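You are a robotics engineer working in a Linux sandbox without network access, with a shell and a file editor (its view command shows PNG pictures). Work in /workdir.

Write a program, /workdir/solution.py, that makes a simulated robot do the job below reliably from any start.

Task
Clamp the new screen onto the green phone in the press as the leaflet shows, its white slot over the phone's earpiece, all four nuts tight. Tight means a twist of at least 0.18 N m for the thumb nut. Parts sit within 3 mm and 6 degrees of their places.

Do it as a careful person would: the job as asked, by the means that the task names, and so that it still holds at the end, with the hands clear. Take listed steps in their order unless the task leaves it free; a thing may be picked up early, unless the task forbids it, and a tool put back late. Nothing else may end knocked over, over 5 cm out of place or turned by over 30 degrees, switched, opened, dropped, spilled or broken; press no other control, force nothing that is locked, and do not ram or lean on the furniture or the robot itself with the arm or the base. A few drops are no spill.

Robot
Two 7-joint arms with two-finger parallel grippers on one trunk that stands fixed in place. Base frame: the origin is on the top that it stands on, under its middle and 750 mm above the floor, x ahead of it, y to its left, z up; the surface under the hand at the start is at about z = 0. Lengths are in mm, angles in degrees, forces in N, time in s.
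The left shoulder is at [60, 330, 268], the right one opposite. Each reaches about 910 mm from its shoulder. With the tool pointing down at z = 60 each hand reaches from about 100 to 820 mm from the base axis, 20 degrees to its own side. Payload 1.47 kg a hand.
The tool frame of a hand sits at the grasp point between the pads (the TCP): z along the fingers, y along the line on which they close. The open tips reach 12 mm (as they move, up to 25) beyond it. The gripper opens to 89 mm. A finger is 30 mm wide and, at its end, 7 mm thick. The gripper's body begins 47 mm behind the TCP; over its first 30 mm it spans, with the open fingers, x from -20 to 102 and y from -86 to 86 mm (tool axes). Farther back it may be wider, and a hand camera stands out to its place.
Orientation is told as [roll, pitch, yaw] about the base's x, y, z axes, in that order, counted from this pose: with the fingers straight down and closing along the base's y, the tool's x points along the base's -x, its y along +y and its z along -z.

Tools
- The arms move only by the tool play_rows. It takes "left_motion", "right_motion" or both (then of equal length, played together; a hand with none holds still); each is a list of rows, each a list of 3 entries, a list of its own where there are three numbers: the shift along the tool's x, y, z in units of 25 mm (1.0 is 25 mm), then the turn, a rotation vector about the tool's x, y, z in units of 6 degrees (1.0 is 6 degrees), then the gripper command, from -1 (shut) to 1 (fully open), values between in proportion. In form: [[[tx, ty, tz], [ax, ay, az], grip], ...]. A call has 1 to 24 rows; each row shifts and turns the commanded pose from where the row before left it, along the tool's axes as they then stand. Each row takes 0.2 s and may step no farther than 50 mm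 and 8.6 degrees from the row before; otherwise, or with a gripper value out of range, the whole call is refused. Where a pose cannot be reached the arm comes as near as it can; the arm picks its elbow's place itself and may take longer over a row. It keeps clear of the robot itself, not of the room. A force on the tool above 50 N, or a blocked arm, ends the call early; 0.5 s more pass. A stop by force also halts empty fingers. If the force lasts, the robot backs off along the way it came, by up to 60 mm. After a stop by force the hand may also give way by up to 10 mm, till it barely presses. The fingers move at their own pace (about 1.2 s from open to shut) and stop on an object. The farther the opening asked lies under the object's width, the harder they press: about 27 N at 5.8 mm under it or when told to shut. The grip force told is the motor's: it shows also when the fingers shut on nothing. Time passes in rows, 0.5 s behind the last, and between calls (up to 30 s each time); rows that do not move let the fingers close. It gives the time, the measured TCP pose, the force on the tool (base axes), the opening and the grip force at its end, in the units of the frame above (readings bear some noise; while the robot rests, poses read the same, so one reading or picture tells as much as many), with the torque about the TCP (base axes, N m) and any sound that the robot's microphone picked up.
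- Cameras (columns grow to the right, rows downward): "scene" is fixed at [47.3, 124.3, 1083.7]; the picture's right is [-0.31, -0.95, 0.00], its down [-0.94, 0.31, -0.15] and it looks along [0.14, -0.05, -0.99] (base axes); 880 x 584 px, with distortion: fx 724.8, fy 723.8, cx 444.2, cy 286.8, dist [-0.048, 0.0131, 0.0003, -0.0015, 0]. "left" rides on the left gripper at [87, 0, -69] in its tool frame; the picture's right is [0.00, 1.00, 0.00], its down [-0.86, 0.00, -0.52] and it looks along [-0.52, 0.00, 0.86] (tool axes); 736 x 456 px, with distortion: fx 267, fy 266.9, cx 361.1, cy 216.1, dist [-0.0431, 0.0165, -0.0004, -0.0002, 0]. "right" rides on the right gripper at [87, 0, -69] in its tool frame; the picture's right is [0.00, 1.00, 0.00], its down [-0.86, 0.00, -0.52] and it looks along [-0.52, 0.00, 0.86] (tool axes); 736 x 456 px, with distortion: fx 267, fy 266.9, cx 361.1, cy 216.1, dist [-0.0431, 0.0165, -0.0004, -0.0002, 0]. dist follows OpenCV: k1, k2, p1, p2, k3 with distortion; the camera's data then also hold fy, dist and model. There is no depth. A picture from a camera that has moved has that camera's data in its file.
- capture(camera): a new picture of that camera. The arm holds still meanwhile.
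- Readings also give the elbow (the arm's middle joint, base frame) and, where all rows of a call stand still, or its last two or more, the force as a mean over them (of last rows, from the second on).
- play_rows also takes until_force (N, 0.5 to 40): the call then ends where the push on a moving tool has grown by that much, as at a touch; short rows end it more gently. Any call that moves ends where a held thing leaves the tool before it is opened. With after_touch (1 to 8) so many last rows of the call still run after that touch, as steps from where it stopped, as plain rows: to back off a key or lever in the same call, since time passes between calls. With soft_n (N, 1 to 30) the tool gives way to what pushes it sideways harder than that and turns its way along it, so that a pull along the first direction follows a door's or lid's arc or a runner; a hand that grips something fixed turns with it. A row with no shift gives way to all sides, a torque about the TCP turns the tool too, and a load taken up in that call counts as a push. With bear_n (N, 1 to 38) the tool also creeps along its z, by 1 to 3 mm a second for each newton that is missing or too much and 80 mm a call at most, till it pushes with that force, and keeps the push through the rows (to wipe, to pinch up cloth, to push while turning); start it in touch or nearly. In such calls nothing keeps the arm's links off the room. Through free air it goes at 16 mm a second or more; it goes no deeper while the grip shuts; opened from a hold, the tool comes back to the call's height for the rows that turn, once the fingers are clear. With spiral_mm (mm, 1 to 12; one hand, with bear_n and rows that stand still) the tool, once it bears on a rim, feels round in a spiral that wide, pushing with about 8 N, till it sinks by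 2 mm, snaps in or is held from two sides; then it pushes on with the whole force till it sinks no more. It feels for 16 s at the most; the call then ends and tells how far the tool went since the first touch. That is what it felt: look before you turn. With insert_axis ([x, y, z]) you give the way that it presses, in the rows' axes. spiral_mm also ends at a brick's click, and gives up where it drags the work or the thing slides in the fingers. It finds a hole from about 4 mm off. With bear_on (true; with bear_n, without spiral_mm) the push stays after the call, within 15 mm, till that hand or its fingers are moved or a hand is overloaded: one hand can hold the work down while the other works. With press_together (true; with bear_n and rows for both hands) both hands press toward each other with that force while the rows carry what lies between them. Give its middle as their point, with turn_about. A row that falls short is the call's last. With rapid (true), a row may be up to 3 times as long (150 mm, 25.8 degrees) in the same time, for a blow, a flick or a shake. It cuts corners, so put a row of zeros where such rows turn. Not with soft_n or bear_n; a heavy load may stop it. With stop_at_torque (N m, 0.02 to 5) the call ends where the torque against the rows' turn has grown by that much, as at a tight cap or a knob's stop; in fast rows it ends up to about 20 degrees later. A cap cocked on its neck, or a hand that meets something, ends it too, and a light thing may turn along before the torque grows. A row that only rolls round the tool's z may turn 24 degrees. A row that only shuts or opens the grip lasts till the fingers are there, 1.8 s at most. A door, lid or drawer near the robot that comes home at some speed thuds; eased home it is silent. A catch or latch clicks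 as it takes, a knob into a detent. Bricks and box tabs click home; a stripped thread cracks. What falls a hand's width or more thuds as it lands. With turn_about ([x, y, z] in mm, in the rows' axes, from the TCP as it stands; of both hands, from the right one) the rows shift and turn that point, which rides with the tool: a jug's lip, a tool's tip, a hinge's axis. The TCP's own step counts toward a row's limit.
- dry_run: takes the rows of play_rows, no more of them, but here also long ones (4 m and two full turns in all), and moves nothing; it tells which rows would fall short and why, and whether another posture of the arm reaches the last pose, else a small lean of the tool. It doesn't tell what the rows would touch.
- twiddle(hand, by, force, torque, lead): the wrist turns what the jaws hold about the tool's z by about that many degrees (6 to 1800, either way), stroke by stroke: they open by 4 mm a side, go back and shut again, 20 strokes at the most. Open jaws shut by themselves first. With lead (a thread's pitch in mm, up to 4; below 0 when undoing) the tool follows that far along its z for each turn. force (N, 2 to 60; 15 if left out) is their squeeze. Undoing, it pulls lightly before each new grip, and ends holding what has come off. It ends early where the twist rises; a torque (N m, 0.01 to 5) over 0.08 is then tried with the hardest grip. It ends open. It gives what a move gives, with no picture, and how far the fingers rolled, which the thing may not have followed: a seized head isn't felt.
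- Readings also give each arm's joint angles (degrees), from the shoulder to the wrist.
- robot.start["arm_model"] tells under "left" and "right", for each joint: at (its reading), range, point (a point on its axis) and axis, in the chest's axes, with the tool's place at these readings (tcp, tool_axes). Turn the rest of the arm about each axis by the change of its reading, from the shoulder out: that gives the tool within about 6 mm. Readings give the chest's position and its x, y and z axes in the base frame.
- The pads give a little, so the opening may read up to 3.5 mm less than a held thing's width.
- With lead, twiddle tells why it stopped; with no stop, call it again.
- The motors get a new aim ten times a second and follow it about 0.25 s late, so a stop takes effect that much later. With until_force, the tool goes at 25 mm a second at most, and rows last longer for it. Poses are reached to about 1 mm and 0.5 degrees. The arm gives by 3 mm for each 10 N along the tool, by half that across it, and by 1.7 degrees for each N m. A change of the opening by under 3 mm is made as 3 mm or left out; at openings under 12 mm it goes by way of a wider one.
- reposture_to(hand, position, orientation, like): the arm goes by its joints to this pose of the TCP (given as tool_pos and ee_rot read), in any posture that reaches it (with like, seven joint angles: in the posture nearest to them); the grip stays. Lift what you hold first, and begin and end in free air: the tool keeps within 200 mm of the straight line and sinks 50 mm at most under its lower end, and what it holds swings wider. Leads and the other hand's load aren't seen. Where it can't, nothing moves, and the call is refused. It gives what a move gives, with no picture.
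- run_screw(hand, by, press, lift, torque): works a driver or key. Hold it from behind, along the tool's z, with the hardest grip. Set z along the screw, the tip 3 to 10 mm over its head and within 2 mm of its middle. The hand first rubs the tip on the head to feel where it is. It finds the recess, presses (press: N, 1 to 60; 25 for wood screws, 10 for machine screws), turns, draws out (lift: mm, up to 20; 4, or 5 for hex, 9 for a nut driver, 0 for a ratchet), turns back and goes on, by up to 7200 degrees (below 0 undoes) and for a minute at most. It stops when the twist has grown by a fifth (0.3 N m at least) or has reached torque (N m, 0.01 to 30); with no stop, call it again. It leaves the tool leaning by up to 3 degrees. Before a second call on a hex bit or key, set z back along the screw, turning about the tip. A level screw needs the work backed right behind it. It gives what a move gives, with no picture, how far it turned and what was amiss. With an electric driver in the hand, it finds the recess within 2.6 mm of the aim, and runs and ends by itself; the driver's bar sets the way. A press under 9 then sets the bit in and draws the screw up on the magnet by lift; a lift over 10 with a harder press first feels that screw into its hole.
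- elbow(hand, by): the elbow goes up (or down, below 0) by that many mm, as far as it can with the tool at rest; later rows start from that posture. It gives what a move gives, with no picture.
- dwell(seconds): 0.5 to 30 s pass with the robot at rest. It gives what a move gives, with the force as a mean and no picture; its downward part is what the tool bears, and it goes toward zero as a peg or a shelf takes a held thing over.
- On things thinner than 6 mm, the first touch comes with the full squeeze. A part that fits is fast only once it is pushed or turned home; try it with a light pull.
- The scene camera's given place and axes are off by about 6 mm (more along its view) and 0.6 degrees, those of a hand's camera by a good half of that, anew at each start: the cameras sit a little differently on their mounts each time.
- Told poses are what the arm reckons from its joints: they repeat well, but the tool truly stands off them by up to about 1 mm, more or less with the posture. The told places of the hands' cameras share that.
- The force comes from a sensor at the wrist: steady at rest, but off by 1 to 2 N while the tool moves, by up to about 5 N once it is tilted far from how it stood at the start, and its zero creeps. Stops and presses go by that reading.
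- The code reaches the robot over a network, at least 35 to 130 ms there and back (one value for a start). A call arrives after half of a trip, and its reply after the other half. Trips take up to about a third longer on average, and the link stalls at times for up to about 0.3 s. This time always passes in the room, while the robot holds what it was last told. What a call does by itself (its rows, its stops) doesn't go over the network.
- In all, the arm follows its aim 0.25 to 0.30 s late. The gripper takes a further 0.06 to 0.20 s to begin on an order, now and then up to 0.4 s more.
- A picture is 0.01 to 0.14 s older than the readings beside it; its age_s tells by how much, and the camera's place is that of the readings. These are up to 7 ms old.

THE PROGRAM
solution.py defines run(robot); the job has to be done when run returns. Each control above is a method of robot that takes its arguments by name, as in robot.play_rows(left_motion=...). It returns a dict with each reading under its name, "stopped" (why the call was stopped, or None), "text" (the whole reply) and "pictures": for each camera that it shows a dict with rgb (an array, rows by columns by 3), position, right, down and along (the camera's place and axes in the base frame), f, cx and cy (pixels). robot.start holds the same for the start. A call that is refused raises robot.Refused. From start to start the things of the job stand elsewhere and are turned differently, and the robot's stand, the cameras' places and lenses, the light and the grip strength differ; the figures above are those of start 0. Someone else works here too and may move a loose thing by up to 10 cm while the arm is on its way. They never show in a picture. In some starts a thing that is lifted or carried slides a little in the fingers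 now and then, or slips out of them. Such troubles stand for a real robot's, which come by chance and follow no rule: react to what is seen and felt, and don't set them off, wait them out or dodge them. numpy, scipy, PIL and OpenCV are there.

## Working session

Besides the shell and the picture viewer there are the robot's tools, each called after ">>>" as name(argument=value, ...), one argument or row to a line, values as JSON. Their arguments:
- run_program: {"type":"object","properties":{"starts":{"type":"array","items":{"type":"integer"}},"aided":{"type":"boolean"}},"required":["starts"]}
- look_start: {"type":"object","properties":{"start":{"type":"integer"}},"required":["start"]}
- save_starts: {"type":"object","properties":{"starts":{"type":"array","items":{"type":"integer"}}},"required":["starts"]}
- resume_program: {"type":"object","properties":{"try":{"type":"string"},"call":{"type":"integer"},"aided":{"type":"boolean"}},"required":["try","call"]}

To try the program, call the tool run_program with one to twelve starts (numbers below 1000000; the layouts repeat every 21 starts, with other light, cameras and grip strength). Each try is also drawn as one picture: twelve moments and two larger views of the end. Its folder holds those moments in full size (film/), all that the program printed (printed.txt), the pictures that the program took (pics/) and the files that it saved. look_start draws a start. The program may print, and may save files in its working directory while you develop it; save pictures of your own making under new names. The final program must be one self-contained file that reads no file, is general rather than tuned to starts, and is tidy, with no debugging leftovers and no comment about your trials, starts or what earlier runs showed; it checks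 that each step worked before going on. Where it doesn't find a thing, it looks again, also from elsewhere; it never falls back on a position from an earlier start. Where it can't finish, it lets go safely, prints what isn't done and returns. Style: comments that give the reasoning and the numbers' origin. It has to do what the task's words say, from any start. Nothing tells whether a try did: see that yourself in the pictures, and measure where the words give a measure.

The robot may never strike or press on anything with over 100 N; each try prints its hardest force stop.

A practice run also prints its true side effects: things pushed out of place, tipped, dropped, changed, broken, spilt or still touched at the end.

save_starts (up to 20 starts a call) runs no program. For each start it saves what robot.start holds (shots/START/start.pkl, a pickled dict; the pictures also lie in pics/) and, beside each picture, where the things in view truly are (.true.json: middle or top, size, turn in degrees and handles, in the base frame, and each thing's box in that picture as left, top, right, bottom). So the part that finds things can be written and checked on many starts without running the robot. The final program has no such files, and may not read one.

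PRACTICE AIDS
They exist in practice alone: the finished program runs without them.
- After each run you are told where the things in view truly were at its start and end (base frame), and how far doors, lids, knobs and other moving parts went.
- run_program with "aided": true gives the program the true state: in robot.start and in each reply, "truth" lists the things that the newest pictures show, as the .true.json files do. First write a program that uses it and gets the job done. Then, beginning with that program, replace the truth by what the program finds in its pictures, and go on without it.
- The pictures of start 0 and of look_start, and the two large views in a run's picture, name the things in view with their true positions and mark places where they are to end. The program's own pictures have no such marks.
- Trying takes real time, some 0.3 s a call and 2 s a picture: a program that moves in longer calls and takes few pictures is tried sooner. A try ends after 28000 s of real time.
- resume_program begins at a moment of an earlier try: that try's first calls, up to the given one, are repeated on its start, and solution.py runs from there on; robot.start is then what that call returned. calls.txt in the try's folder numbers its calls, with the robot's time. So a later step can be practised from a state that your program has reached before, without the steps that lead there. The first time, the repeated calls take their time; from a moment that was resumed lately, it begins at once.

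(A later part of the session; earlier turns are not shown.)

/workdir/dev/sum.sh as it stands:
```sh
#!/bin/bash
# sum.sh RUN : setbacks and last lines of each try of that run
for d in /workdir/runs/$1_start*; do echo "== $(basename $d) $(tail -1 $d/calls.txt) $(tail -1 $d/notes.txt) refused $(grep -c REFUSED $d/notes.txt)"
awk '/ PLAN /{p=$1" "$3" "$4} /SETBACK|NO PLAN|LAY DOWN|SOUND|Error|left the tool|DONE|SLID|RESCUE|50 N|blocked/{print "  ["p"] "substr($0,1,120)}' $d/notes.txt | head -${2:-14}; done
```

>>> run_program(
  starts=[138,143,133,144,140,132,141,131,134,136,146,139],
  aided=true,
)

```text
start 138: the program ran to its end; ended at 2042 s after 782 calls; force stops 0; side effects: none; picture: runs/027_start138/film.png
truly, at the start (base frame, mm): press base middle [148.0, -111.0, 32.0], turned 175.0 degrees; corner stop middle [142.0, 21.0, 10.0], turned -75.0 degrees; corner stop middle [242.0, -351.0, 10.0], turned -24.0 degrees; corner stop middle [184.0, -262.0, 10.0], turned -96.0 degrees; corner stop middle [202.0, 6.0, 10.0], turned -114.0 degrees; silicone pad middle [464.0, -210.0, 3.0], turned -93.0 degrees; screenless phone middle [198.0, 213.0, 4.0], turned -85.0 degrees; new screen middle [354.0, 180.0, 13.0], turned -90.0 degrees; press plate middle [452.0, 125.0, 5.0], turned -76.0 degrees; clamp bar middle [351.0, -162.0, 6.0], turned -91.0 degrees; clamp bar middle [424.0, -96.0, 6.0], turned -106.0 degrees; thick washer middle [242.0, -297.0, 12.0], turned -90.0 degrees; thick washer middle [292.0, -297.0, 12.0], turned -90.0 degrees; thick washer middle [342.0, -297.0, 12.0], turned -90.0 degrees; thick washer middle [392.0, -297.0, 12.0], turned -90.0 degrees; thumb nut middle [389.0, -410.0, 8.0], turned 159.0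 degrees
truly, at the end (base frame, mm): press base middle [148.0, -111.0, 32.0], turned 174.0 degrees; corner stop middle [212.0, -150.0, 24.0], turned -96.0 degrees; corner stop middle [78.0, -137.0, 24.0], turned 172.0 degrees; corner stop middle [84.0, -72.0, 24.0], turned 83.0 degrees; corner stop middle [218.0, -86.0, 24.0], turned -5.0 degrees; silicone pad middle [149.0, -112.0, 16.0], turned 175.0 degrees; screenless phone middle [148.0, -112.0, 23.0], turned -5.0 degrees; press plate middle [149.0, -112.0, 33.0], turned 175.0 degrees; clamp bar middle [188.0, -116.0, 44.0], turned 175.0 degrees; clamp bar middle [108.0, -107.0, 48.0], turned 173.0 degrees; thick washer middle [192.0, -68.0, 52.0], turned -74.0 degrees; thumb nut middle [104.0, -156.0, 73.0], turned -13.0 degrees; thumb nut middle [113.0, -59.0, 60.0], turned 66.0 degrees; thumb nut middle [193.0, -67.0, 62.0], turned -168.0 degrees; thumb nut middle [183.0, -163.0, 62.0], turned 126.0 degrees; upright column middle [477.0, -625.0, 89.0], turned -90.0 degrees
CRASH  1186, in travel
    raise OutOfReach(f'there is no free way for the {self.side} hand')
<run_path>.OutOfReach: there is no free way for the left hand

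start 143: the program ran to its end; ended at 1779 s after 644 calls; force stops 0; side effects: none; picture: runs/027_start143/film.png
truly, at the start (base frame, mm): press base middle [326.0, 244.0, 32.0], turned -11.0 degrees; corner stop middle [58.0, 140.0, 10.0], turned -131.0 degrees; corner stop middle [50.0, 236.0, 10.0], turned -170.0 degrees; corner stop middle [93.0, -4.0, 10.0], turned -65.0 degrees; corner stop middle [178.0, 269.0, 10.0], turned 139.0 degrees; silicone pad middle [359.0, 63.0, 3.0], turned -90.0 degrees; screenless phone middle [180.0, 445.0, 4.0], turned -171.0 degrees; new screen middle [304.0, 430.0, 13.0], turned -90.0 degrees; press plate middle [425.0, 536.0, 5.0], turned -87.0 degrees; clamp bar middle [231.0, 95.0, 6.0], turned -123.0 degrees; clamp bar middle [212.0, -148.0, 6.0], turned 106.0 degrees; thick washer middle [192.0, -47.0, 12.0], turned -90.0 degrees; thick washer middle [242.0, -47.0, 12.0], turned -90.0 degrees; thick washer middle [304.0, -47.0, 12.0], turned -91.0 degrees; thick washer middle [342.0, -47.0, 12.0], turned -90.0 degrees; thumb nut middle [131.0, 133.0, 8.0], turned 172.0 degrees
truly, at the end (base frame, mm): press base middle [326.0, 243.0, 32.0], turned -11.0 degrees; corner stop middle [386.0, 198.0, 24.0], turned -102.0 degrees; corner stop middle [266.0, 288.0, 24.0], turned 81.0 degrees; corner stop middle [399.0, 262.0, 24.0], turned -10.0 degrees; corner stop middle [254.0, 224.0, 24.0], turned 169.0 degrees; silicone pad middle [327.0, 242.0, 16.0], turned -11.0 degrees; screenless phone middle [326.0, 244.0, 23.0], turned 168.0 degrees; new screen middle [326.0, 243.0, 27.0], turned 168.0 degrees; press plate middle [328.0, 244.0, 33.0], turned 168.0 degrees; clamp bar middle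 [287.0, 251.0, 48.0], turned 168.0 degrees; clamp bar middle [366.0, 236.0, 44.0], turned 169.0 degrees; thick washer middle [296.0, 298.0, 62.0], turned 5.0 degrees; thick washer middle [277.0, 203.0, 49.0], turned -74.0 degrees; thick washer middle [356.0, 189.0, 52.0], turned -70.0 degrees; thumb nut middle [277.0, 204.0, 60.0], turned 99.0 degrees; thumb nut middle [356.0, 188.0, 62.0], turned -130.0 degrees

start 133: the program ran to its end; ended at 406 s after 272 calls; force stops 0; side effects: none; picture: runs/027_start133/film.png
truly, at the start (base frame, mm): press base middle [357.0, 399.0, 32.0], turned -91.0 degrees; corner stop middle [285.0, 196.0, 10.0], turned 84.0 degrees; corner stop middle [222.0, 364.0, 10.0], turned 11.0 degrees; corner stop middle [230.0, 453.0, 10.0], turned 69.0 degrees; corner stop middle [437.0, 175.0, 10.0], turned -150.0 degrees; silicone pad middle [557.0, 59.0, 3.0], turned -66.0 degrees; screenless phone middle [113.0, 584.0, 4.0], turned -168.0 degrees; new screen middle [354.0, 580.0, 13.0], turned -90.0 degrees; press plate middle [454.0, 583.0, 5.0], turned -94.0 degrees; clamp bar middle [474.0, 383.0, 6.0], turned -172.0 degrees; clamp bar middle [150.0, 337.0, 6.0], turned 170.0 degrees; thick washer middle [242.0, 103.0, 12.0], turned -90.0 degrees; thick washer middle [292.0, 103.0, 12.0], turned -90.0 degrees; thick washer middle [342.0, 103.0, 12.0], turned -90.0 degrees; thick washer middle [392.0, 103.0, 12.0], turned -90.0 degrees; thumb nut middle [65.0, 106.0, 8.0], turned -40.0 degrees
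truly, at the end (base frame, mm): press base middle [356.0, 399.0, 32.0], turned -91.0 degrees; corner stop middle [323.0, 332.0, 24.0], turned 178.0 degrees; corner stop middle [389.0, 466.0, 24.0], turned 0.0 degrees; corner stop middle [324.0, 467.0, 24.0], turned 89.0 degrees; corner stop middle [387.0, 331.0, 24.0], turned -90.0 degrees; silicone pad middle [357.0, 400.0, 17.0], turned -91.0 degrees; screenless phone middle [356.0, 399.0, 24.0], turned 89.0 degrees; new screen middle [356.0, 399.0, 27.0], turned 89.0 degrees; press plate middle [357.0, 397.0, 33.0], turned -91.0 degrees; clamp bar middle [357.0, 439.0, 44.0], turned -91.0 degrees; clamp bar middle [150.0, 337.0, 6.0], turned 170.0 degrees; thick washer middle [242.0, 103.0, 12.0], turned -90.0 degrees; thick washer middle [292.0, 103.0, 12.0], turned -90.0 degrees; thick washer middle [342.0, 103.0, 12.0], turned -90.0 degrees; thick washer middle [392.0, 103.0, 12.0], turned -90.0 degrees; thumb nut middle [65.0, 106.0, 8.0], turned -40.0 degrees

start 144: the program ran to its end; ended at 790 s after 556 calls; force stops 0; side effects: none; picture: runs/027_start144/film.png
truly, at the start (base frame, mm): press base middle [299.0, 378.0, 32.0], turned -92.0 degrees; corner stop middle [191.0, 332.0, 10.0], turned -71.0 degrees; corner stop middle [108.0, 490.0, 10.0], turned 105.0 degrees; corner stop middle [164.0, 230.0, 10.0], turned -168.0 degrees; silicone pad middle [417.0, 170.0, 3.0], turned -90.0 degrees; screenless phone middle [154.0, 643.0, 4.0], turned 14.0 degrees; new screen middle [302.0, 583.0, 13.0], turned -94.0 degrees; press plate middle [411.0, 607.0, 5.0], turned -80.0 degrees; clamp bar middle [168.0, 454.0, 6.0], turned -6.0 degrees; clamp bar middle [425.0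, 314.0, 6.0], turned -30.0 degrees; thick washer middle [242.0, 103.0, 12.0], turned -90.0 degrees; thick washer middle [292.0, 103.0, 12.0], turned -90.0 degrees; thick washer middle [342.0, 103.0, 12.0], turned -90.0 degrees; thumb nut middle [483.0, 74.0, 8.0], turned -21.0 degrees; thumb nut middle [243.0, 240.0, 8.0], turned 161.0 degrees; thumb nut middle [44.0, 74.0, 8.0], turned -164.0 degrees
truly, at the end (base frame, mm): press base middle [299.0, 378.0, 32.0], turned -92.0 degrees; corner stop middle [269.0, 447.0, 24.0], turned 88.0 degrees; corner stop middle [334.0, 444.0, 24.0], turned -1.0 degrees; corner stop middle [330.0, 310.0, 24.0], turned -94.0 degrees; corner stop middle [265.0, 312.0, 24.0], turned 177.0 degrees; silicone pad middle [301.0, 379.0, 17.0], turned -92.0 degrees; screenless phone middle [300.0, 378.0, 24.0], turned -92.0 degrees; new screen middle [300.0, 379.0, 27.0], turned -92.0 degrees; press plate middle [300.0, 378.0, 33.0], turned -92.0 degrees; clamp bar middle [299.0, 338.0, 44.0], turned -91.0 degrees; clamp bar middle [302.0, 418.0, 44.0], turned -92.0 degrees; thick washer middle [250.0, 340.0, 56.0], turned -76.0 degrees; thick washer middle [346.0, 337.0, 52.0], turned -32.0 degrees; thick washer middle [250.0, 340.0, 52.0], turned -60.0 degrees; thick washer middle [349.0, 417.0, 52.0], turned -32.0 degrees; thumb nut middle [483.0, 74.0, 8.0], turned -21.0 degrees

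start 140: the program ran to its end; ended at 1434 s after 576 calls; force stops 0; side effects: none; picture: runs/027_start140/film.png
truly, at the start (base frame, mm): press base middle [394.0, 256.0, 32.0], turned 79.0 degrees; corner stop middle [224.0, 370.0, 10.0], turned -130.0 degrees; corner stop middle [241.0, 288.0, 10.0], turned -66.0 degrees; corner stop middle [122.0, 237.0, 10.0], turned -99.0 degrees; silicone pad middle [464.0, 52.0, 3.0], turned 74.0 degrees; screenless phone middle [282.0, 486.0, 4.0], turned 72.0 degrees; new screen middle [354.0, 480.0, 13.0], turned -90.0 degrees; press plate middle [379.0, 640.0, 5.0], turned -173.0 degrees; clamp bar middle [224.0, 192.0, 6.0], turned 128.0 degrees; clamp bar middle [99.0, -125.0, 6.0], turned 155.0 degrees; thick washer middle [242.0, 3.0, 12.0], turned -90.0 degrees; thick washer middle [292.0, 3.0, 12.0], turned -90.0 degrees; thick washer middle [354.0, 3.0, 12.0], turned -89.0 degrees; thick washer middle [392.0, 3.0, 12.0], turned -90.0 degrees; thumb nut middle [564.0, -68.0, 8.0], turned -118.0 degrees; thumb nut middle [139.0, 55.0, 8.0], turned 161.0 degrees
truly, at the end (base frame, mm): press base middle [394.0, 256.0, 32.0], turned 79.0 degrees; corner stop middle [375.0, 328.0, 24.0], turned 80.0 degrees; corner stop middle [414.0, 183.0, 24.0], turned -100.0 degrees; corner stop middle [350.0, 195.0, 24.0], turned 169.0 degrees; corner stop middle [439.0, 316.0, 25.0], turned -8.0 degrees; silicone pad middle [393.0, 255.0, 16.0], turned 79.0 degrees; screenless phone middle [395.0, 255.0, 23.0], turned 79.0 degrees; press plate middle [396.0, 255.0, 33.0], turned 79.0 degrees; clamp bar middle [388.0, 215.0, 44.0], turned 79.0 degrees; clamp bar middle [402.0, 295.0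, 47.0], turned -100.0 degrees; thick washer middle [354.0, 303.0, 49.0], turned -49.0 degrees; thick washer middle [449.0, 287.0, 61.0], turned -25.0 degrees; thick washer middle [340.0, 225.0, 52.0], turned -70.0 degrees; thumb nut middle [420.0, 263.0, 46.0], turned -1.0 degrees; thumb nut middle [355.0, 304.0, 60.0], turned -1.0 degrees; thumb nut middle [340.0, 225.0, 62.0], turned -86.0 degrees

start 132: the program ran to its end; ended at 1767 s after 724 calls; force stops 0; side effects: none; picture: runs/027_start132/film.png
truly, at the start (base frame, mm): press base middle [318.0, 65.0, 32.0], turned 77.0 degrees; corner stop middle [181.0, -242.0, 10.0], turned -141.0 degrees; corner stop middle [112.0, -156.0, 10.0], turned 151.0 degrees; corner stop middle [100.0, -2.0, 10.0], turned 146.0 degrees; corner stop middle [190.0, 66.0, 10.0], turned 38.0 degrees; silicone pad middle [464.0, -100.0, 3.0], turned -91.0 degrees; screenless phone middle [273.0, 271.0, 4.0], turned -92.0 degrees; new screen middle [354.0, 280.0, 13.0], turned -90.0 degrees; press plate middle [415.0, 422.0, 5.0], turned -3.0 degrees; clamp bar middle [346.0, -86.0, 6.0], turned -95.0 degrees; clamp bar middle [327.0, -143.0, 6.0], turned -97.0 degrees; thick washer middle [242.0, -197.0, 12.0], turned -90.0 degrees; thick washer middle [292.0, -197.0, 12.0], turned -90.0 degrees; thick washer middle [342.0, -197.0, 12.0], turned -90.0 degrees; thick washer middle [392.0, -197.0, 12.0], turned -90.0 degrees; thumb nut middle [213.0, -107.0, 8.0], turned 81.0 degrees
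truly, at the end (base frame, mm): press base middle [318.0, 65.0, 32.0], turned 77.0 degrees; corner stop middle [271.0, 7.0, 24.0], turned 167.0 degrees; corner stop middle [334.0, -8.0, 24.0], turned -103.0 degrees; corner stop middle [365.0, 123.0, 24.0], turned -13.0 degrees; corner stop middle [302.0, 138.0, 24.0], turned 78.0 degrees; silicone pad middle [319.0, 66.0, 16.0], turned -103.0 degrees; screenless phone middle [318.0, 65.0, 23.0], turned -103.0 degrees; new screen middle [318.0, 65.0, 26.0], turned -103.0 degrees; press plate middle [318.0, 64.0, 33.0], turned -103.0 degrees; clamp bar middle [309.0, 25.0, 44.0], turned -103.0 degrees; clamp bar middle [327.0, 104.0, 44.0], turned -103.0 degrees; thick washer middle [280.0, 114.0, 51.0], turned -73.0 degrees; thick washer middle [262.0, 37.0, 51.0], turned -45.0 degrees; thick washer middle [355.0, 15.0, 52.0], turned -73.0 degrees; thumb nut middle [262.0, 37.0, 61.0], turned -72.0 degrees; thumb nut middle [280.0, 115.0, 61.0], turned -120.0 degrees

start 141: the program ran to its end; ended at 355 s after 234 calls; force stops 0; side effects: none; picture: runs/027_start141/film.png
truly, at the start (base frame, mm): press base middle [375.0, 291.0, 32.0], turned -146.0 degrees; corner stop middle [394.0, -89.0, 10.0], turned -162.0 degrees; corner stop middle [190.0, 364.0, 10.0], turned 165.0 degrees; corner stop middle [75.0, 164.0, 10.0], turned -177.0 degrees; corner stop middle [203.0, 100.0, 10.0], turned -93.0 degrees; silicone pad middle [467.0, 70.0, 3.0], turned -90.0 degrees; screenless phone middle [195.0, 534.0, 4.0], turned 134.0 degrees; new screen middle [354.0, 480.0, 13.0], turned -90.0 degrees; press plate middle [444.0, 514.0, 5.0], turned -101.0 degrees; clamp bar middle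 [178.0, 217.0, 6.0], turned 50.0 degrees; clamp bar middle [220.0, -104.0, 6.0], turned -92.0 degrees; thick washer middle [242.0, 3.0, 12.0], turned -90.0 degrees; thick washer middle [292.0, 3.0, 12.0], turned -90.0 degrees; thick washer middle [342.0, 3.0, 12.0], turned -90.0 degrees; thick washer middle [392.0, 3.0, 12.0], turned -90.0 degrees; thumb nut middle [329.0, -92.0, 8.0], turned 29.0 degrees
truly, at the end (base frame, mm): press base middle [375.0, 291.0, 32.0], turned -146.0 degrees; corner stop middle [449.0, 302.0, 24.0], turned -56.0 degrees; corner stop middle [301.0, 281.0, 24.0], turned 125.0 degrees; corner stop middle [413.0, 356.0, 24.0], turned 34.0 degrees; corner stop middle [337.0, 227.0, 24.0], turned -146.0 degrees; silicone pad middle [375.0, 292.0, 17.0], turned -146.0 degrees; screenless phone middle [195.0, 534.0, 4.0], turned 134.0 degrees; new screen middle [354.0, 480.0, 13.0], turned -90.0 degrees; press plate middle [444.0, 514.0, 5.0], turned -101.0 degrees; clamp bar middle [178.0, 217.0, 6.0], turned 50.0 degrees; clamp bar middle [220.0, -104.0, 6.0], turned -92.0 degrees; thick washer middle [242.0, 3.0, 12.0], turned -90.0 degrees; thick washer middle [292.0, 3.0, 12.0], turned -90.0 degrees; thick washer middle [342.0, 3.0, 12.0], turned -90.0 degrees; thick washer middle [392.0, 3.0, 12.0], turned -90.0 degrees; thumb nut middle [329.0, -92.0, 8.0], turned 29.0 degrees

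start 131: the program ran to its end; ended at 1601 s after 609 calls; force stops 0; side effects: none; picture: runs/027_start131/film.png
truly, at the start (base frame, mm): press base middle [357.0, 375.0, 32.0], turned -90.0 degrees; corner stop middle [216.0, 507.0, 10.0], turned -148.0 degrees; corner stop middle [183.0, 429.0, 10.0], turned 103.0 degrees; corner stop middle [473.0, 343.0, 10.0], turned 32.0 degrees; corner stop middle [284.0, 509.0, 10.0], turned 76.0 degrees; silicone pad middle [467.0, 170.0, 3.0], turned -90.0 degrees; screenless phone middle [103.0, 524.0, 4.0], turned 101.0 degrees; new screen middle [354.0, 580.0, 13.0], turned -90.0 degrees; press plate middle [440.0, 575.0, 5.0], turned -90.0 degrees; clamp bar middle [360.0, 203.0, 6.0], turned -41.0 degrees; clamp bar middle [178.0, 223.0, 6.0], turned 136.0 degrees; thick washer middle [247.0, 102.0, 12.0], turned -87.0 degrees; thick washer middle [292.0, 103.0, 12.0], turned -90.0 degrees; thick washer middle [342.0, 103.0, 12.0], turned -90.0 degrees; thick washer middle [392.0, 103.0, 12.0], turned -90.0 degrees; thumb nut middle [283.0, 40.0, 8.0], turned 99.0 degrees
truly, at the end (base frame, mm): press base middle [356.0, 375.0, 32.0], turned -90.0 degrees; corner stop middle [389.0, 308.0, 24.0], turned -90.0 degrees; corner stop middle [324.0, 307.0, 24.0], turned 179.0 degrees; corner stop middle [323.0, 443.0, 24.0], turned 91.0 degrees; corner stop middle [388.0, 443.0, 24.0], turned 0.0 degrees; silicone pad middle [356.0, 377.0, 16.0], turned -90.0 degrees; screenless phone middle [356.0, 375.0, 23.0], turned 91.0 degrees; new screen middle [356.0, 376.0, 27.0], turned 91.0 degrees; press plate middle [356.0, 374.0, 33.0], turned -89.0 degrees; clamp bar middle [357.0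, 335.0, 44.0], turned -90.0 degrees; clamp bar middle [356.0, 415.0, 44.0], turned 91.0 degrees; thick washer middle [309.0, 335.0, 52.0], turned -26.0 degrees; thick washer middle [308.0, 414.0, 52.0], turned -30.0 degrees; thick washer middle [403.0, 416.0, 52.0], turned -29.0 degrees; thick washer middle [404.0, 335.0, 52.0], turned -60.0 degrees; thumb nut middle [404.0, 336.0, 62.0], turned 57.0 degrees

start 134: the program ran to its end; ended at 1411 s after 700 calls; force stops 1, the hardest at 50 N; side effects: none; picture: runs/027_start134/film.png
truly, at the start (base frame, mm): press base middle [353.0, 287.0, 32.0], turned 96.0 degrees; corner stop middle [195.0, 55.0, 10.0], turned 76.0 degrees; corner stop middle [264.0, 126.0, 10.0], turned -166.0 degrees; corner stop middle [260.0, 463.0, 10.0], turned 73.0 degrees; corner stop middle [181.0, 346.0, 10.0], turned 135.0 degrees; silicone pad middle [456.0, 55.0, 3.0], turned -83.0 degrees; screenless phone middle [210.0, 584.0, 4.0], turned 55.0 degrees; new screen middle [354.0, 480.0, 13.0], turned -90.0 degrees; press plate middle [453.0, 505.0, 5.0], turned -64.0 degrees; clamp bar middle [125.0, 433.0, 6.0], turned -76.0 degrees; clamp bar middle [84.0, 213.0, 6.0], turned -108.0 degrees; thick washer middle [242.0, 3.0, 12.0], turned -90.0 degrees; thick washer middle [292.0, 3.0, 12.0], turned -90.0 degrees; thick washer middle [342.0, 3.0, 12.0], turned -90.0 degrees; thick washer middle [392.0, 3.0, 12.0], turned -90.0 degrees; thumb nut middle [333.0, -52.0, 8.0], turned 16.0 degrees
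truly, at the end (base frame, mm): press base middle [352.0, 287.0, 32.0], turned 96.0 degrees; corner stop middle [378.0, 357.0, 24.0], turned 6.0 degrees; corner stop middle [326.0, 217.0, 24.0], turned -174.0 degrees; corner stop middle [391.0, 223.0, 24.0], turned -84.0 degrees; corner stop middle [313.0, 351.0, 24.0], turned 96.0 degrees; silicone pad middle [353.0, 288.0, 17.0], turned -85.0 degrees; screenless phone middle [352.0, 287.0, 24.0], turned -85.0 degrees; new screen middle [352.0, 288.0, 27.0], turned -85.0 degrees; press plate middle [353.0, 287.0, 33.0], turned -84.0 degrees; clamp bar middle [349.0, 328.0, 44.0], turned -85.0 degrees; clamp bar middle [356.0, 248.0, 44.0], turned -85.0 degrees; thick washer middle [309.0, 243.0, 53.0], turned -85.0 degrees; thick washer middle [301.0, 323.0, 53.0], turned -87.0 degrees; thick washer middle [404.0, 252.0, 52.0], turned -84.0 degrees; thick washer middle [396.0, 331.0, 52.0], turned -55.0 degrees; thumb nut middle [404.0, 252.0, 63.0], turned 50.0 degrees

start 136: the program ran to its end; ended at 847 s after 438 calls; force stops 0; side effects: none; picture: runs/027_start136/film.png
truly, at the start (base frame, mm): press base middle [346.0, 318.0, 32.0], turned -103.0 degrees; corner stop middle [172.0, 260.0, 10.0], turned 0.0 degrees; corner stop middle [164.0, 445.0, 10.0], turned 129.0 degrees; corner stop middle [157.0, 317.0, 10.0], turned -115.0 degrees; silicone pad middle [497.0, 42.0, 3.0], turned -24.0 degrees; screenless phone middle [265.0, 551.0, 4.0], turned -84.0 degrees; new screen middle [353.0, 526.0, 13.0], turned -88.0 degrees; press plate middle [449.0, 516.0, 5.0], turned -90.0 degrees; clamp bar middle [342.0, 168.0, 6.0], turned -87.0 degrees; clamp bar middle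 [340.0, 111.0, 6.0], turned -87.0 degrees; thick washer middle [242.0, 53.0, 12.0], turned -90.0 degrees; thick washer middle [292.0, 53.0, 12.0], turned -90.0 degrees; thick washer middle [342.0, 53.0, 12.0], turned -90.0 degrees; thick washer middle [392.0, 53.0, 12.0], turned -90.0 degrees; thumb nut middle [307.0, -26.0, 8.0], turned 120.0 degrees; thumb nut middle [200.0, -38.0, 8.0], turned -150.0 degrees
truly, at the end (base frame, mm): press base middle [346.0, 319.0, 32.0], turned -103.0 degrees; corner stop middle [363.0, 246.0, 24.0], turned -103.0 degrees; corner stop middle [393.0, 377.0, 24.0], turned -13.0 degrees; corner stop middle [300.0, 260.0, 24.0], turned 167.0 degrees; corner stop middle [329.0, 392.0, 24.0], turned 78.0 degrees; silicone pad middle [347.0, 318.0, 17.0], turned 78.0 degrees; screenless phone middle [346.0, 319.0, 24.0], turned -103.0 degrees; new screen middle [346.0, 319.0, 27.0], turned -103.0 degrees; press plate middle [346.0, 317.0, 33.0], turned -102.0 degrees; clamp bar middle [338.0, 279.0, 44.0], turned -103.0 degrees; clamp bar middle [356.0, 358.0, 44.0], turned -103.0 degrees; thick washer middle [308.0, 369.0, 52.0], turned -45.0 degrees; thick washer middle [290.0, 290.0, 52.0], turned -73.0 degrees; thick washer middle [402.0, 348.0, 53.0], turned -44.0 degrees; thick washer middle [384.0, 269.0, 53.0], turned -73.0 degrees; thumb nut middle [307.0, -26.0, 8.0], turned 120.0 degrees

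start 146: the program ran to its end; ended at 356 s after 234 calls; force stops 0; side effects: none; picture: runs/027_start146/film.png
truly, at the start (base frame, mm): press base middle [349.0, 207.0, 32.0], turned 177.0 degrees; corner stop middle [110.0, 127.0, 10.0], turned -18.0 degrees; corner stop middle [155.0, 350.0, 10.0], turned 176.0 degrees; corner stop middle [186.0, 148.0, 10.0], turned -153.0 degrees; corner stop middle [171.0, 283.0, 10.0], turned 52.0 degrees; silicone pad middle [459.0, -7.0, 3.0], turned -85.0 degrees; screenless phone middle [159.0, 458.0, 4.0], turned -24.0 degrees; new screen middle [350.0, 382.0, 13.0], turned -89.0 degrees; press plate middle [535.0, 463.0, 5.0], turned -111.0 degrees; clamp bar middle [333.0, 55.0, 6.0], turned -147.0 degrees; clamp bar middle [274.0, -55.0, 6.0], turned -89.0 degrees; thick washer middle [242.0, -97.0, 12.0], turned -90.0 degrees; thick washer middle [292.0, -97.0, 12.0], turned -90.0 degrees; thick washer middle [342.0, -97.0, 12.0], turned -90.0 degrees; thick washer middle [392.0, -97.0, 12.0], turned -90.0 degrees; thumb nut middle [375.0, -205.0, 8.0], turned -80.0 degrees
truly, at the end (base frame, mm): press base middle [349.0, 207.0, 32.0], turned 177.0 degrees; corner stop middle [415.0, 171.0, 24.0], turned -93.0 degrees; corner stop middle [155.0, 350.0, 10.0], turned 176.0 degrees; corner stop middle [280.0, 178.0, 24.0], turned 177.0 degrees; corner stop middle [418.0, 235.0, 24.0], turned -4.0 degrees; silicone pad middle [459.0, -7.0, 3.0], turned -85.0 degrees; screenless phone middle [291.0, 494.0, 4.0], turned 9.0 degrees; press plate middle [535.0, 463.0, 5.0], turned -111.0 degrees; clamp bar middle [333.0, 55.0, 6.0], turned -147.0 degrees; clamp bar middle [274.0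, -55.0, 6.0], turned -89.0 degrees; thick washer middle [242.0, -97.0, 12.0], turned -90.0 degrees; thick washer middle [292.0, -97.0, 12.0], turned -90.0 degrees; thick washer middle [342.0, -97.0, 12.0], turned -90.0 degrees; thick washer middle [392.0, -97.0, 12.0], turned -90.0 degrees; thumb nut middle [375.0, -205.0, 8.0], turned -80.0 degrees; thumb nut middle [89.0, -186.0, 8.0], turned -43.0 degrees

start 139: the program ran to its end; ended at 621 s after 402 calls; force stops 0; side effects: none; picture: runs/027_start139/film.png
truly, at the start (base frame, mm): press base middle [321.0, 293.0, 32.0], turned -81.0 degrees; corner stop middle [258.0, -74.0, 10.0], turned 63.0 degrees; corner stop middle [228.0, 445.0, 10.0], turned -2.0 degrees; corner stop middle [457.0, 413.0, 10.0], turned -111.0 degrees; corner stop middle [184.0, 135.0, 10.0], turned -12.0 degrees; silicone pad middle [465.0, 175.0, 3.0], turned -102.0 degrees; screenless phone middle [184.0, 583.0, 4.0], turned 22.0 degrees; new screen middle [354.0, 480.0, 13.0], turned -90.0 degrees; press plate middle [494.0, 604.0, 5.0], turned 80.0 degrees; clamp bar middle [153.0, 230.0, 6.0], turned -82.0 degrees; clamp bar middle [310.0, 96.0, 6.0], turned -67.0 degrees; thick washer middle [242.0, 3.0, 12.0], turned -90.0 degrees; thick washer middle [292.0, 3.0, 12.0], turned -90.0 degrees; thick washer middle [342.0, 3.0, 12.0], turned -90.0 degrees; thick washer middle [392.0, 3.0, 12.0], turned -90.0 degrees; thumb nut middle [50.0, 147.0, 8.0], turned -83.0 degrees
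truly, at the end (base frame, mm): press base middle [321.0, 293.0, 32.0], turned -81.0 degrees; corner stop middle [342.0, 365.0, 24.0], turned 8.0 degrees; corner stop middle [278.0, 355.0, 24.0], turned 100.0 degrees; corner stop middle [364.0, 232.0, 24.0], turned -80.0 degrees; corner stop middle [300.0, 222.0, 24.0], turned -170.0 degrees; screenless phone middle [321.0, 293.0, 24.0], turned -81.0 degrees; new screen middle [320.0, 294.0, 27.0], turned -81.0 degrees; press plate middle [322.0, 292.0, 33.0], turned 99.0 degrees; clamp bar middle [315.0, 333.0, 44.0], turned -81.0 degrees; clamp bar middle [327.0, 254.0, 44.0], turned -81.0 degrees; thick washer middle [280.0, 246.0, 52.0], turned -81.0 degrees; thick washer middle [267.0, 325.0, 52.0], turned -81.0 degrees; thick washer middle [375.0, 262.0, 52.0], turned -81.0 degrees; thick washer middle [362.0, 340.0, 52.0], turned -54.0 degrees; thumb nut middle [50.0, 147.0, 8.0], turned -83.0 degrees; thumb nut middle [130.0, 150.0, 8.0], turned -120.0 degrees
```

```bash
cd /workdir; mkdir -p bak/027; cp src/* bak/027/; dev/sum.sh 027 12
```

```text
== 027_start131 601 1601.0 s reposture_to cpu 52 refused 8
  [102 stop left] 107 SETBACK the stop is not where it was
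  [102 stop left] 107 RESCUE at [272 514 0.00] [[[389 308 24] -90 0 [14.0 33]] [[279 509 10.0] 74 0 [0.00 19.0]] [[323 442 24] 91 0 [14.0 
  [102 stop left] 115 RESCUE seen [[[389 308 24] -90 0 [14.0 33]] [[279 509 10.0] 74 0 [0.00 19.0]] [[323 442 24] 91 0 [14.0 33]] [[388 44
  [287 bar right] 300 SETBACK there is no free way for the right hand
  [300 bar right] 308 SETBACK there is no free way for the right hand
  [531 nut left] 609 DONE
== 027_start132 724 1766.7 s reposture_to cpu 66 refused 0
  [117 stop left] 122 SETBACK the stop is not where it was
  [117 stop left] 122 RESCUE at [158 16.0 0.00] [[[271 6.0 24] 167 0 [14.0 33]] [[335 -8.0 24] -103 0 [14.0 33]] [[174 16.0 10.0] 147 0 [0
  [117 stop left] 130 RESCUE seen [[[271 6.0 24] 167 0 [14.0 33]] [[335 -8.0 24] -103 0 [14.0 33]] [[174 16.0 10.0] 147 0 [0.00 19.0]] [[3
  [259 plate left] 276 STOP play_rows 8 (left hand): the held thing left the tool; the commanded pose is now the measured one
  [259 plate left] 276 SETBACK the left hand did not get where it should (stopped in row 8 (left hand): the held thing left the tool; the c
  [259 plate left] 276 RESCUE at [374 276 50] [[[393 347 11.0] -24 13 [0.00 23]]]
  [259 plate left] 285 RESCUE seen [[[393 347 11.0] -24 13 [0.00 23]]]
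  [369 bar left] 388 SETBACK the bar does not go down into its place
  [369 bar left] 388 RESCUE at [326 104 69] [[[310 25 44] -102 0 [38 50]] [[327 104 44] -102 0 [38 51]]]
  [369 bar left] 389 LAY DOWN [458 32 0.00]
  [369 bar left] 401 RESCUE seen [[[310 25 44] -102 0 [38 50]] [[460 32 6.0] -133 0 [0.00 12.0]]]
  [568 nut right] 584 STOP play_rows 13 (right hand): the held thing left the tool; the commanded pose is now the measured one
== 027_start133 272 406.4 s dry_run cpu 29 refused 0
  [255 bar left] 260 SETBACK the left arm could not carry the bar that way
  [260 bar left] 266 SETBACK the left arm could not carry the bar that way
  [266 bar left] 272 SETBACK the left arm could not carry the bar that way
  [272 PLAN bar] 272 NO PLAN bar
== 027_start134 700 1411.0 s capture cpu 67 refused 0
  [47 stop right] 54 SETBACK the stop is not where it was
  [47 stop right] 54 RESCUE at [189 64 0.00] [[[180 5.0 10.0] 69 0 [0.00 19.0]] [[327 217 24] -174 0 [14.0 33]] [[260 463 10.0] 73 0 [0.00
  [47 stop right] 63 RESCUE seen [[[169 -33 10.0] 68 0 [0.00 19.0]] [[327 217 24] -174 0 [14.0 33]] [[260 463 10.0] 73 0 [0.00 19.0]] [[18
  [107 stop left] 125 STOP play_rows 2 (left hand): the force on the tool passed its limit at 50 N (the readings are from after the stop);
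  [107 stop left] 125 spiral [-0.23 -0.98 -3.5 0.32 -0.19 -0.13] stopped in row 2 (left hand): the force on the tool passed its limit at 5
  [433 nut left] 444 STOP play_rows 8 (left hand): the held thing left the tool; the commanded pose is now the measured one
  [433 nut left] 444 SETBACK the left hand did not get where it should (stopped in row 8 (left hand): the held thing left the tool; the c
  [433 nut left] 444 RESCUE at [357 47 58] [[[404 252 63] 50 0 [55 71]]]
  [433 nut left] 453 RESCUE seen [[[404 252 63] 50 0 [55 71]]]
  [516 nut left] 531 SETBACK the nut is not where it was
  [516 nut left] 531 RESCUE at [386 -53 29] [[[404 252 63] 50 0 [55 71]]]
  [516 nut left] 532 LAY DOWN [366 142 0.00]
== 027_start136 438 846.9 s capture cpu 36 refused 0
  [438 PLAN nut] 438 NO PLAN nut
== 027_start138 774 2041.7 s reposture_to cpu 151 refused 8
  [315 washer left] 333 SETBACK the washer does not go down into its place
  [315 washer left] 333 RESCUE at [184 -162 85] [[[242 -297 12.0] -90 0 [10.0 14.0]] [[186 -163 66] -72 4 [63 69]] [[342 -297 12.0] -90 0 [1
  [315 washer left] 334 LAY DOWN [280 -124 0.00]
  [315 washer left] 353 RESCUE seen [[[242 -297 12.0] -90 0 [10.0 14.0]] [[283 -125 2.0] -76 0 [0.00 4.0]] [[342 -297 12.0] -90 0 [10.0 14.0
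  [378 washer right] 387 STOP play_rows 1 (right hand): the held thing left the tool; the commanded pose is now the measured one
  [378 washer right] 387 SETBACK the fingers did not get hold of the washer
  [378 washer right] 387 RESCUE at [284 -126 28] [[[242 -297 12.0] -90 0 [10.0 14.0]] [[281 -122 2.0] -71 0 [0.00 4.0]] [[342 -297 12.0] -90 
  [378 washer right] 397 RESCUE seen [[[242 -297 12.0] -90 0 [10.0 14.0]] [[276 -120 2.0] -71 0 [0.00 4.0]] [[342 -297 12.0] -90 0 [10.0 14.0
  [460 washer left] 478 SETBACK the washer does not go down into its place
  [460 washer left] 478 RESCUE at [114 -59 83] [[[116 -59 66] -74 7 [63 70]] [[193 -67 52] -74 0 [50 54]] [[184 -162 52] -126 0 [50 54]] [[3
  [460 washer left] 479 LAY DOWN [158 34 0.00]
  [460 washer left] 498 RESCUE seen [[[160 34 2.0] -73 0 [0.00 4.0]] [[193 -67 52] -74 0 [50 54]] [[184 -162 52] -126 0 [50 54]] [[392 -297 
== 027_start139 398 621.2 s capture cpu 61 refused 4
  [323 washer right] 342 SETBACK the right hand did not get where it should (None)
  [323 washer right] 342 RESCUE at [268 325 50] [[[280 246 52] -81 0 [50 54]] [[267 325 52] -81 0 [50 54]] [[375 262 52] -81 0 [50 54]] [[392
  [323 washer right] 357 RESCUE seen [[[280 246 52] -81 0 [50 54]] [[267 325 52] -81 0 [50 54]] [[375 262 52] -81 0 [50 54]] [[392 3.0 12.0] 
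  [402 PLAN washer] 402 NO PLAN washer
== 027_start140 575 1433.9 s reposture_to cpu 49 refused 1
  [215 screen left] 218 SETBACK the screen is not where it was
  [215 screen left] 218 RESCUE at [354 480 12.0] [[[395 256 24] 79 0 [20 28]] [[360 481 13.0] -94 0 [12.0 14.0]]]
  [215 screen left] 226 RESCUE seen [[[395 256 24] 79 0 [20 28]] [[360 481 13.0] -94 0 [12.0 14.0]]]
  [488 nut right] 576 DONE
== 027_start141 234 354.5 s capture cpu 32 refused 0
  [23 stop left] 30 SETBACK the stop is not where it was
  [23 stop left] 30 RESCUE at [390 -99 0.00] [[[414 -145 10.0] -164 0 [0.00 19.0]] [[190 364 10.0] 165 0 [0.00 19.0]] [[75 164 10.0] -177
  [23 stop left] 38 RESCUE seen [[[421 -166 10.0] -164 0 [0.00 19.0]] [[190 364 10.0] 165 0 [0.00 19.0]] [[75 164 10.0] -177 0 [0.00 19.0
  [234 PLAN phone] 234 NO PLAN phone
== 027_start143 640 1779.3 s reposture_to cpu 55 refused 4
  [64 stop right] 69 SETBACK the stop is not where it was
  [64 stop right] 69 RESCUE at [160 56 0.00] [[[386 199 24] -101 0 [14.0 33]] [[50 236 10.0] -170 0 [0.00 19.0]] [[153 62 10.0] -65 0 [0.0
  [64 stop right] 77 RESCUE seen [[[386 199 24] -101 0 [14.0 33]] [[50 236 10.0] -170 0 [0.00 19.0]] [[153 62 10.0] -65 0 [0.00 19.0]] [[1
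  [164 stop right] 174 SETBACK there is no free way for the right hand
  [510 nut right] 521 STOP play_rows 8 (right hand): the held thing left the tool; the commanded pose is now the measured one
  [510 nut right] 521 SETBACK the right hand did not get where it should (stopped in row 8 (right hand): the held thing left the tool; the
  [510 nut right] 521 RESCUE at [269 -33 58] [[[277 204 63] 157 0 [55 71]]]
  [510 nut right] 530 RESCUE seen [[[277 204 63] 157 0 [55 71]]]
  [555 nut right] 644 DONE
== 027_start144 544 789.6 s capture cpu 50 refused 12
  [63 stop right] 73 SETBACK there is no free way for the right hand
  [317 bar left] 337 SETBACK the bar does not go down into its place
  [317 bar left] 337 RESCUE at [298 337 69] [[[298 339 44] -92 0 [38 50]] [[301 418 44] -92 0 [38 50]]]
  [317 bar left] 338 LAY DOWN [390 264 0.00]
  [317 bar left] 350 RESCUE seen [[[389 266 6.0] -32 0 [0.00 12.0]] [[301 418 44] -92 0 [38 50]]]
  [395 washer right] 414 SETBACK the right hand did not get where it should (None)
  [395 washer right] 414 RESCUE at [251 341 50] [[[192 103 12.0] -90 0 [10.0 14.0]] [[242 103 12.0] -90 0 [10.0 14.0]] [[250 340 52] -62 0 [5
  [395 washer right] 429 RESCUE seen [[[192 103 12.0] -90 0 [10.0 14.0]] [[242 103 12.0] -90 0 [10.0 14.0]] [[250 340 52] -62 0 [50 54]] [[34
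  [491 washer right] 516 SETBACK the right hand did not get where it should (None)
  [491 washer right] 516 RESCUE at [251 341 50] [[[250 340 56] -76 0 [54 58]] [[346 337 52] -32 0 [50 54]] [[250 340 52] -60 0 [50 54]] [[349
  [491 washer right] 531 RESCUE seen [[[250 340 56] -76 0 [54 58]] [[346 337 52] -32 0 [50 54]] [[250 340 52] -60 0 [50 54]] [[349 417 52] -3
  [556 PLAN washer] 556 NO PLAN washer
== 027_start146 226 356.2 s dry_run cpu 39 refused 8
  [67 stop right] 77 SETBACK there is no free way for the right hand
  [77 stop right] 86 SETBACK there is no free way for the right hand
  [125 stop right] 134 SETBACK the right arm could not carry the stop that way
  [134 stop left] 143 SETBACK the left arm could not carry the stop that way
  [143 stop left] 149 SETBACK the left arm could not carry the stop that way
  [149 phone left] 161 STOP play_rows 5 (left hand): the held thing left the tool; the commanded pose is now the measured one
  [149 phone left] 161 SETBACK the left hand did not get where it should (stopped in row 5 (left hand): the held thing left the tool; the c
  [149 phone left] 161 RESCUE at [252 481 55] [[[170 460 4.0] -21 0 [0.00 8.0]]]
  [149 phone left] 170 RESCUE seen [[[170 460 4.0] -21 0 [0.00 8.0]]]
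  [216 stop left] 222 SETBACK the left arm could not carry the stop that way
  [222 stop left] 228 SETBACK the left arm could not carry the stop that way
  [228 stop left] 234 SETBACK the left arm could not carry the stop that way
```

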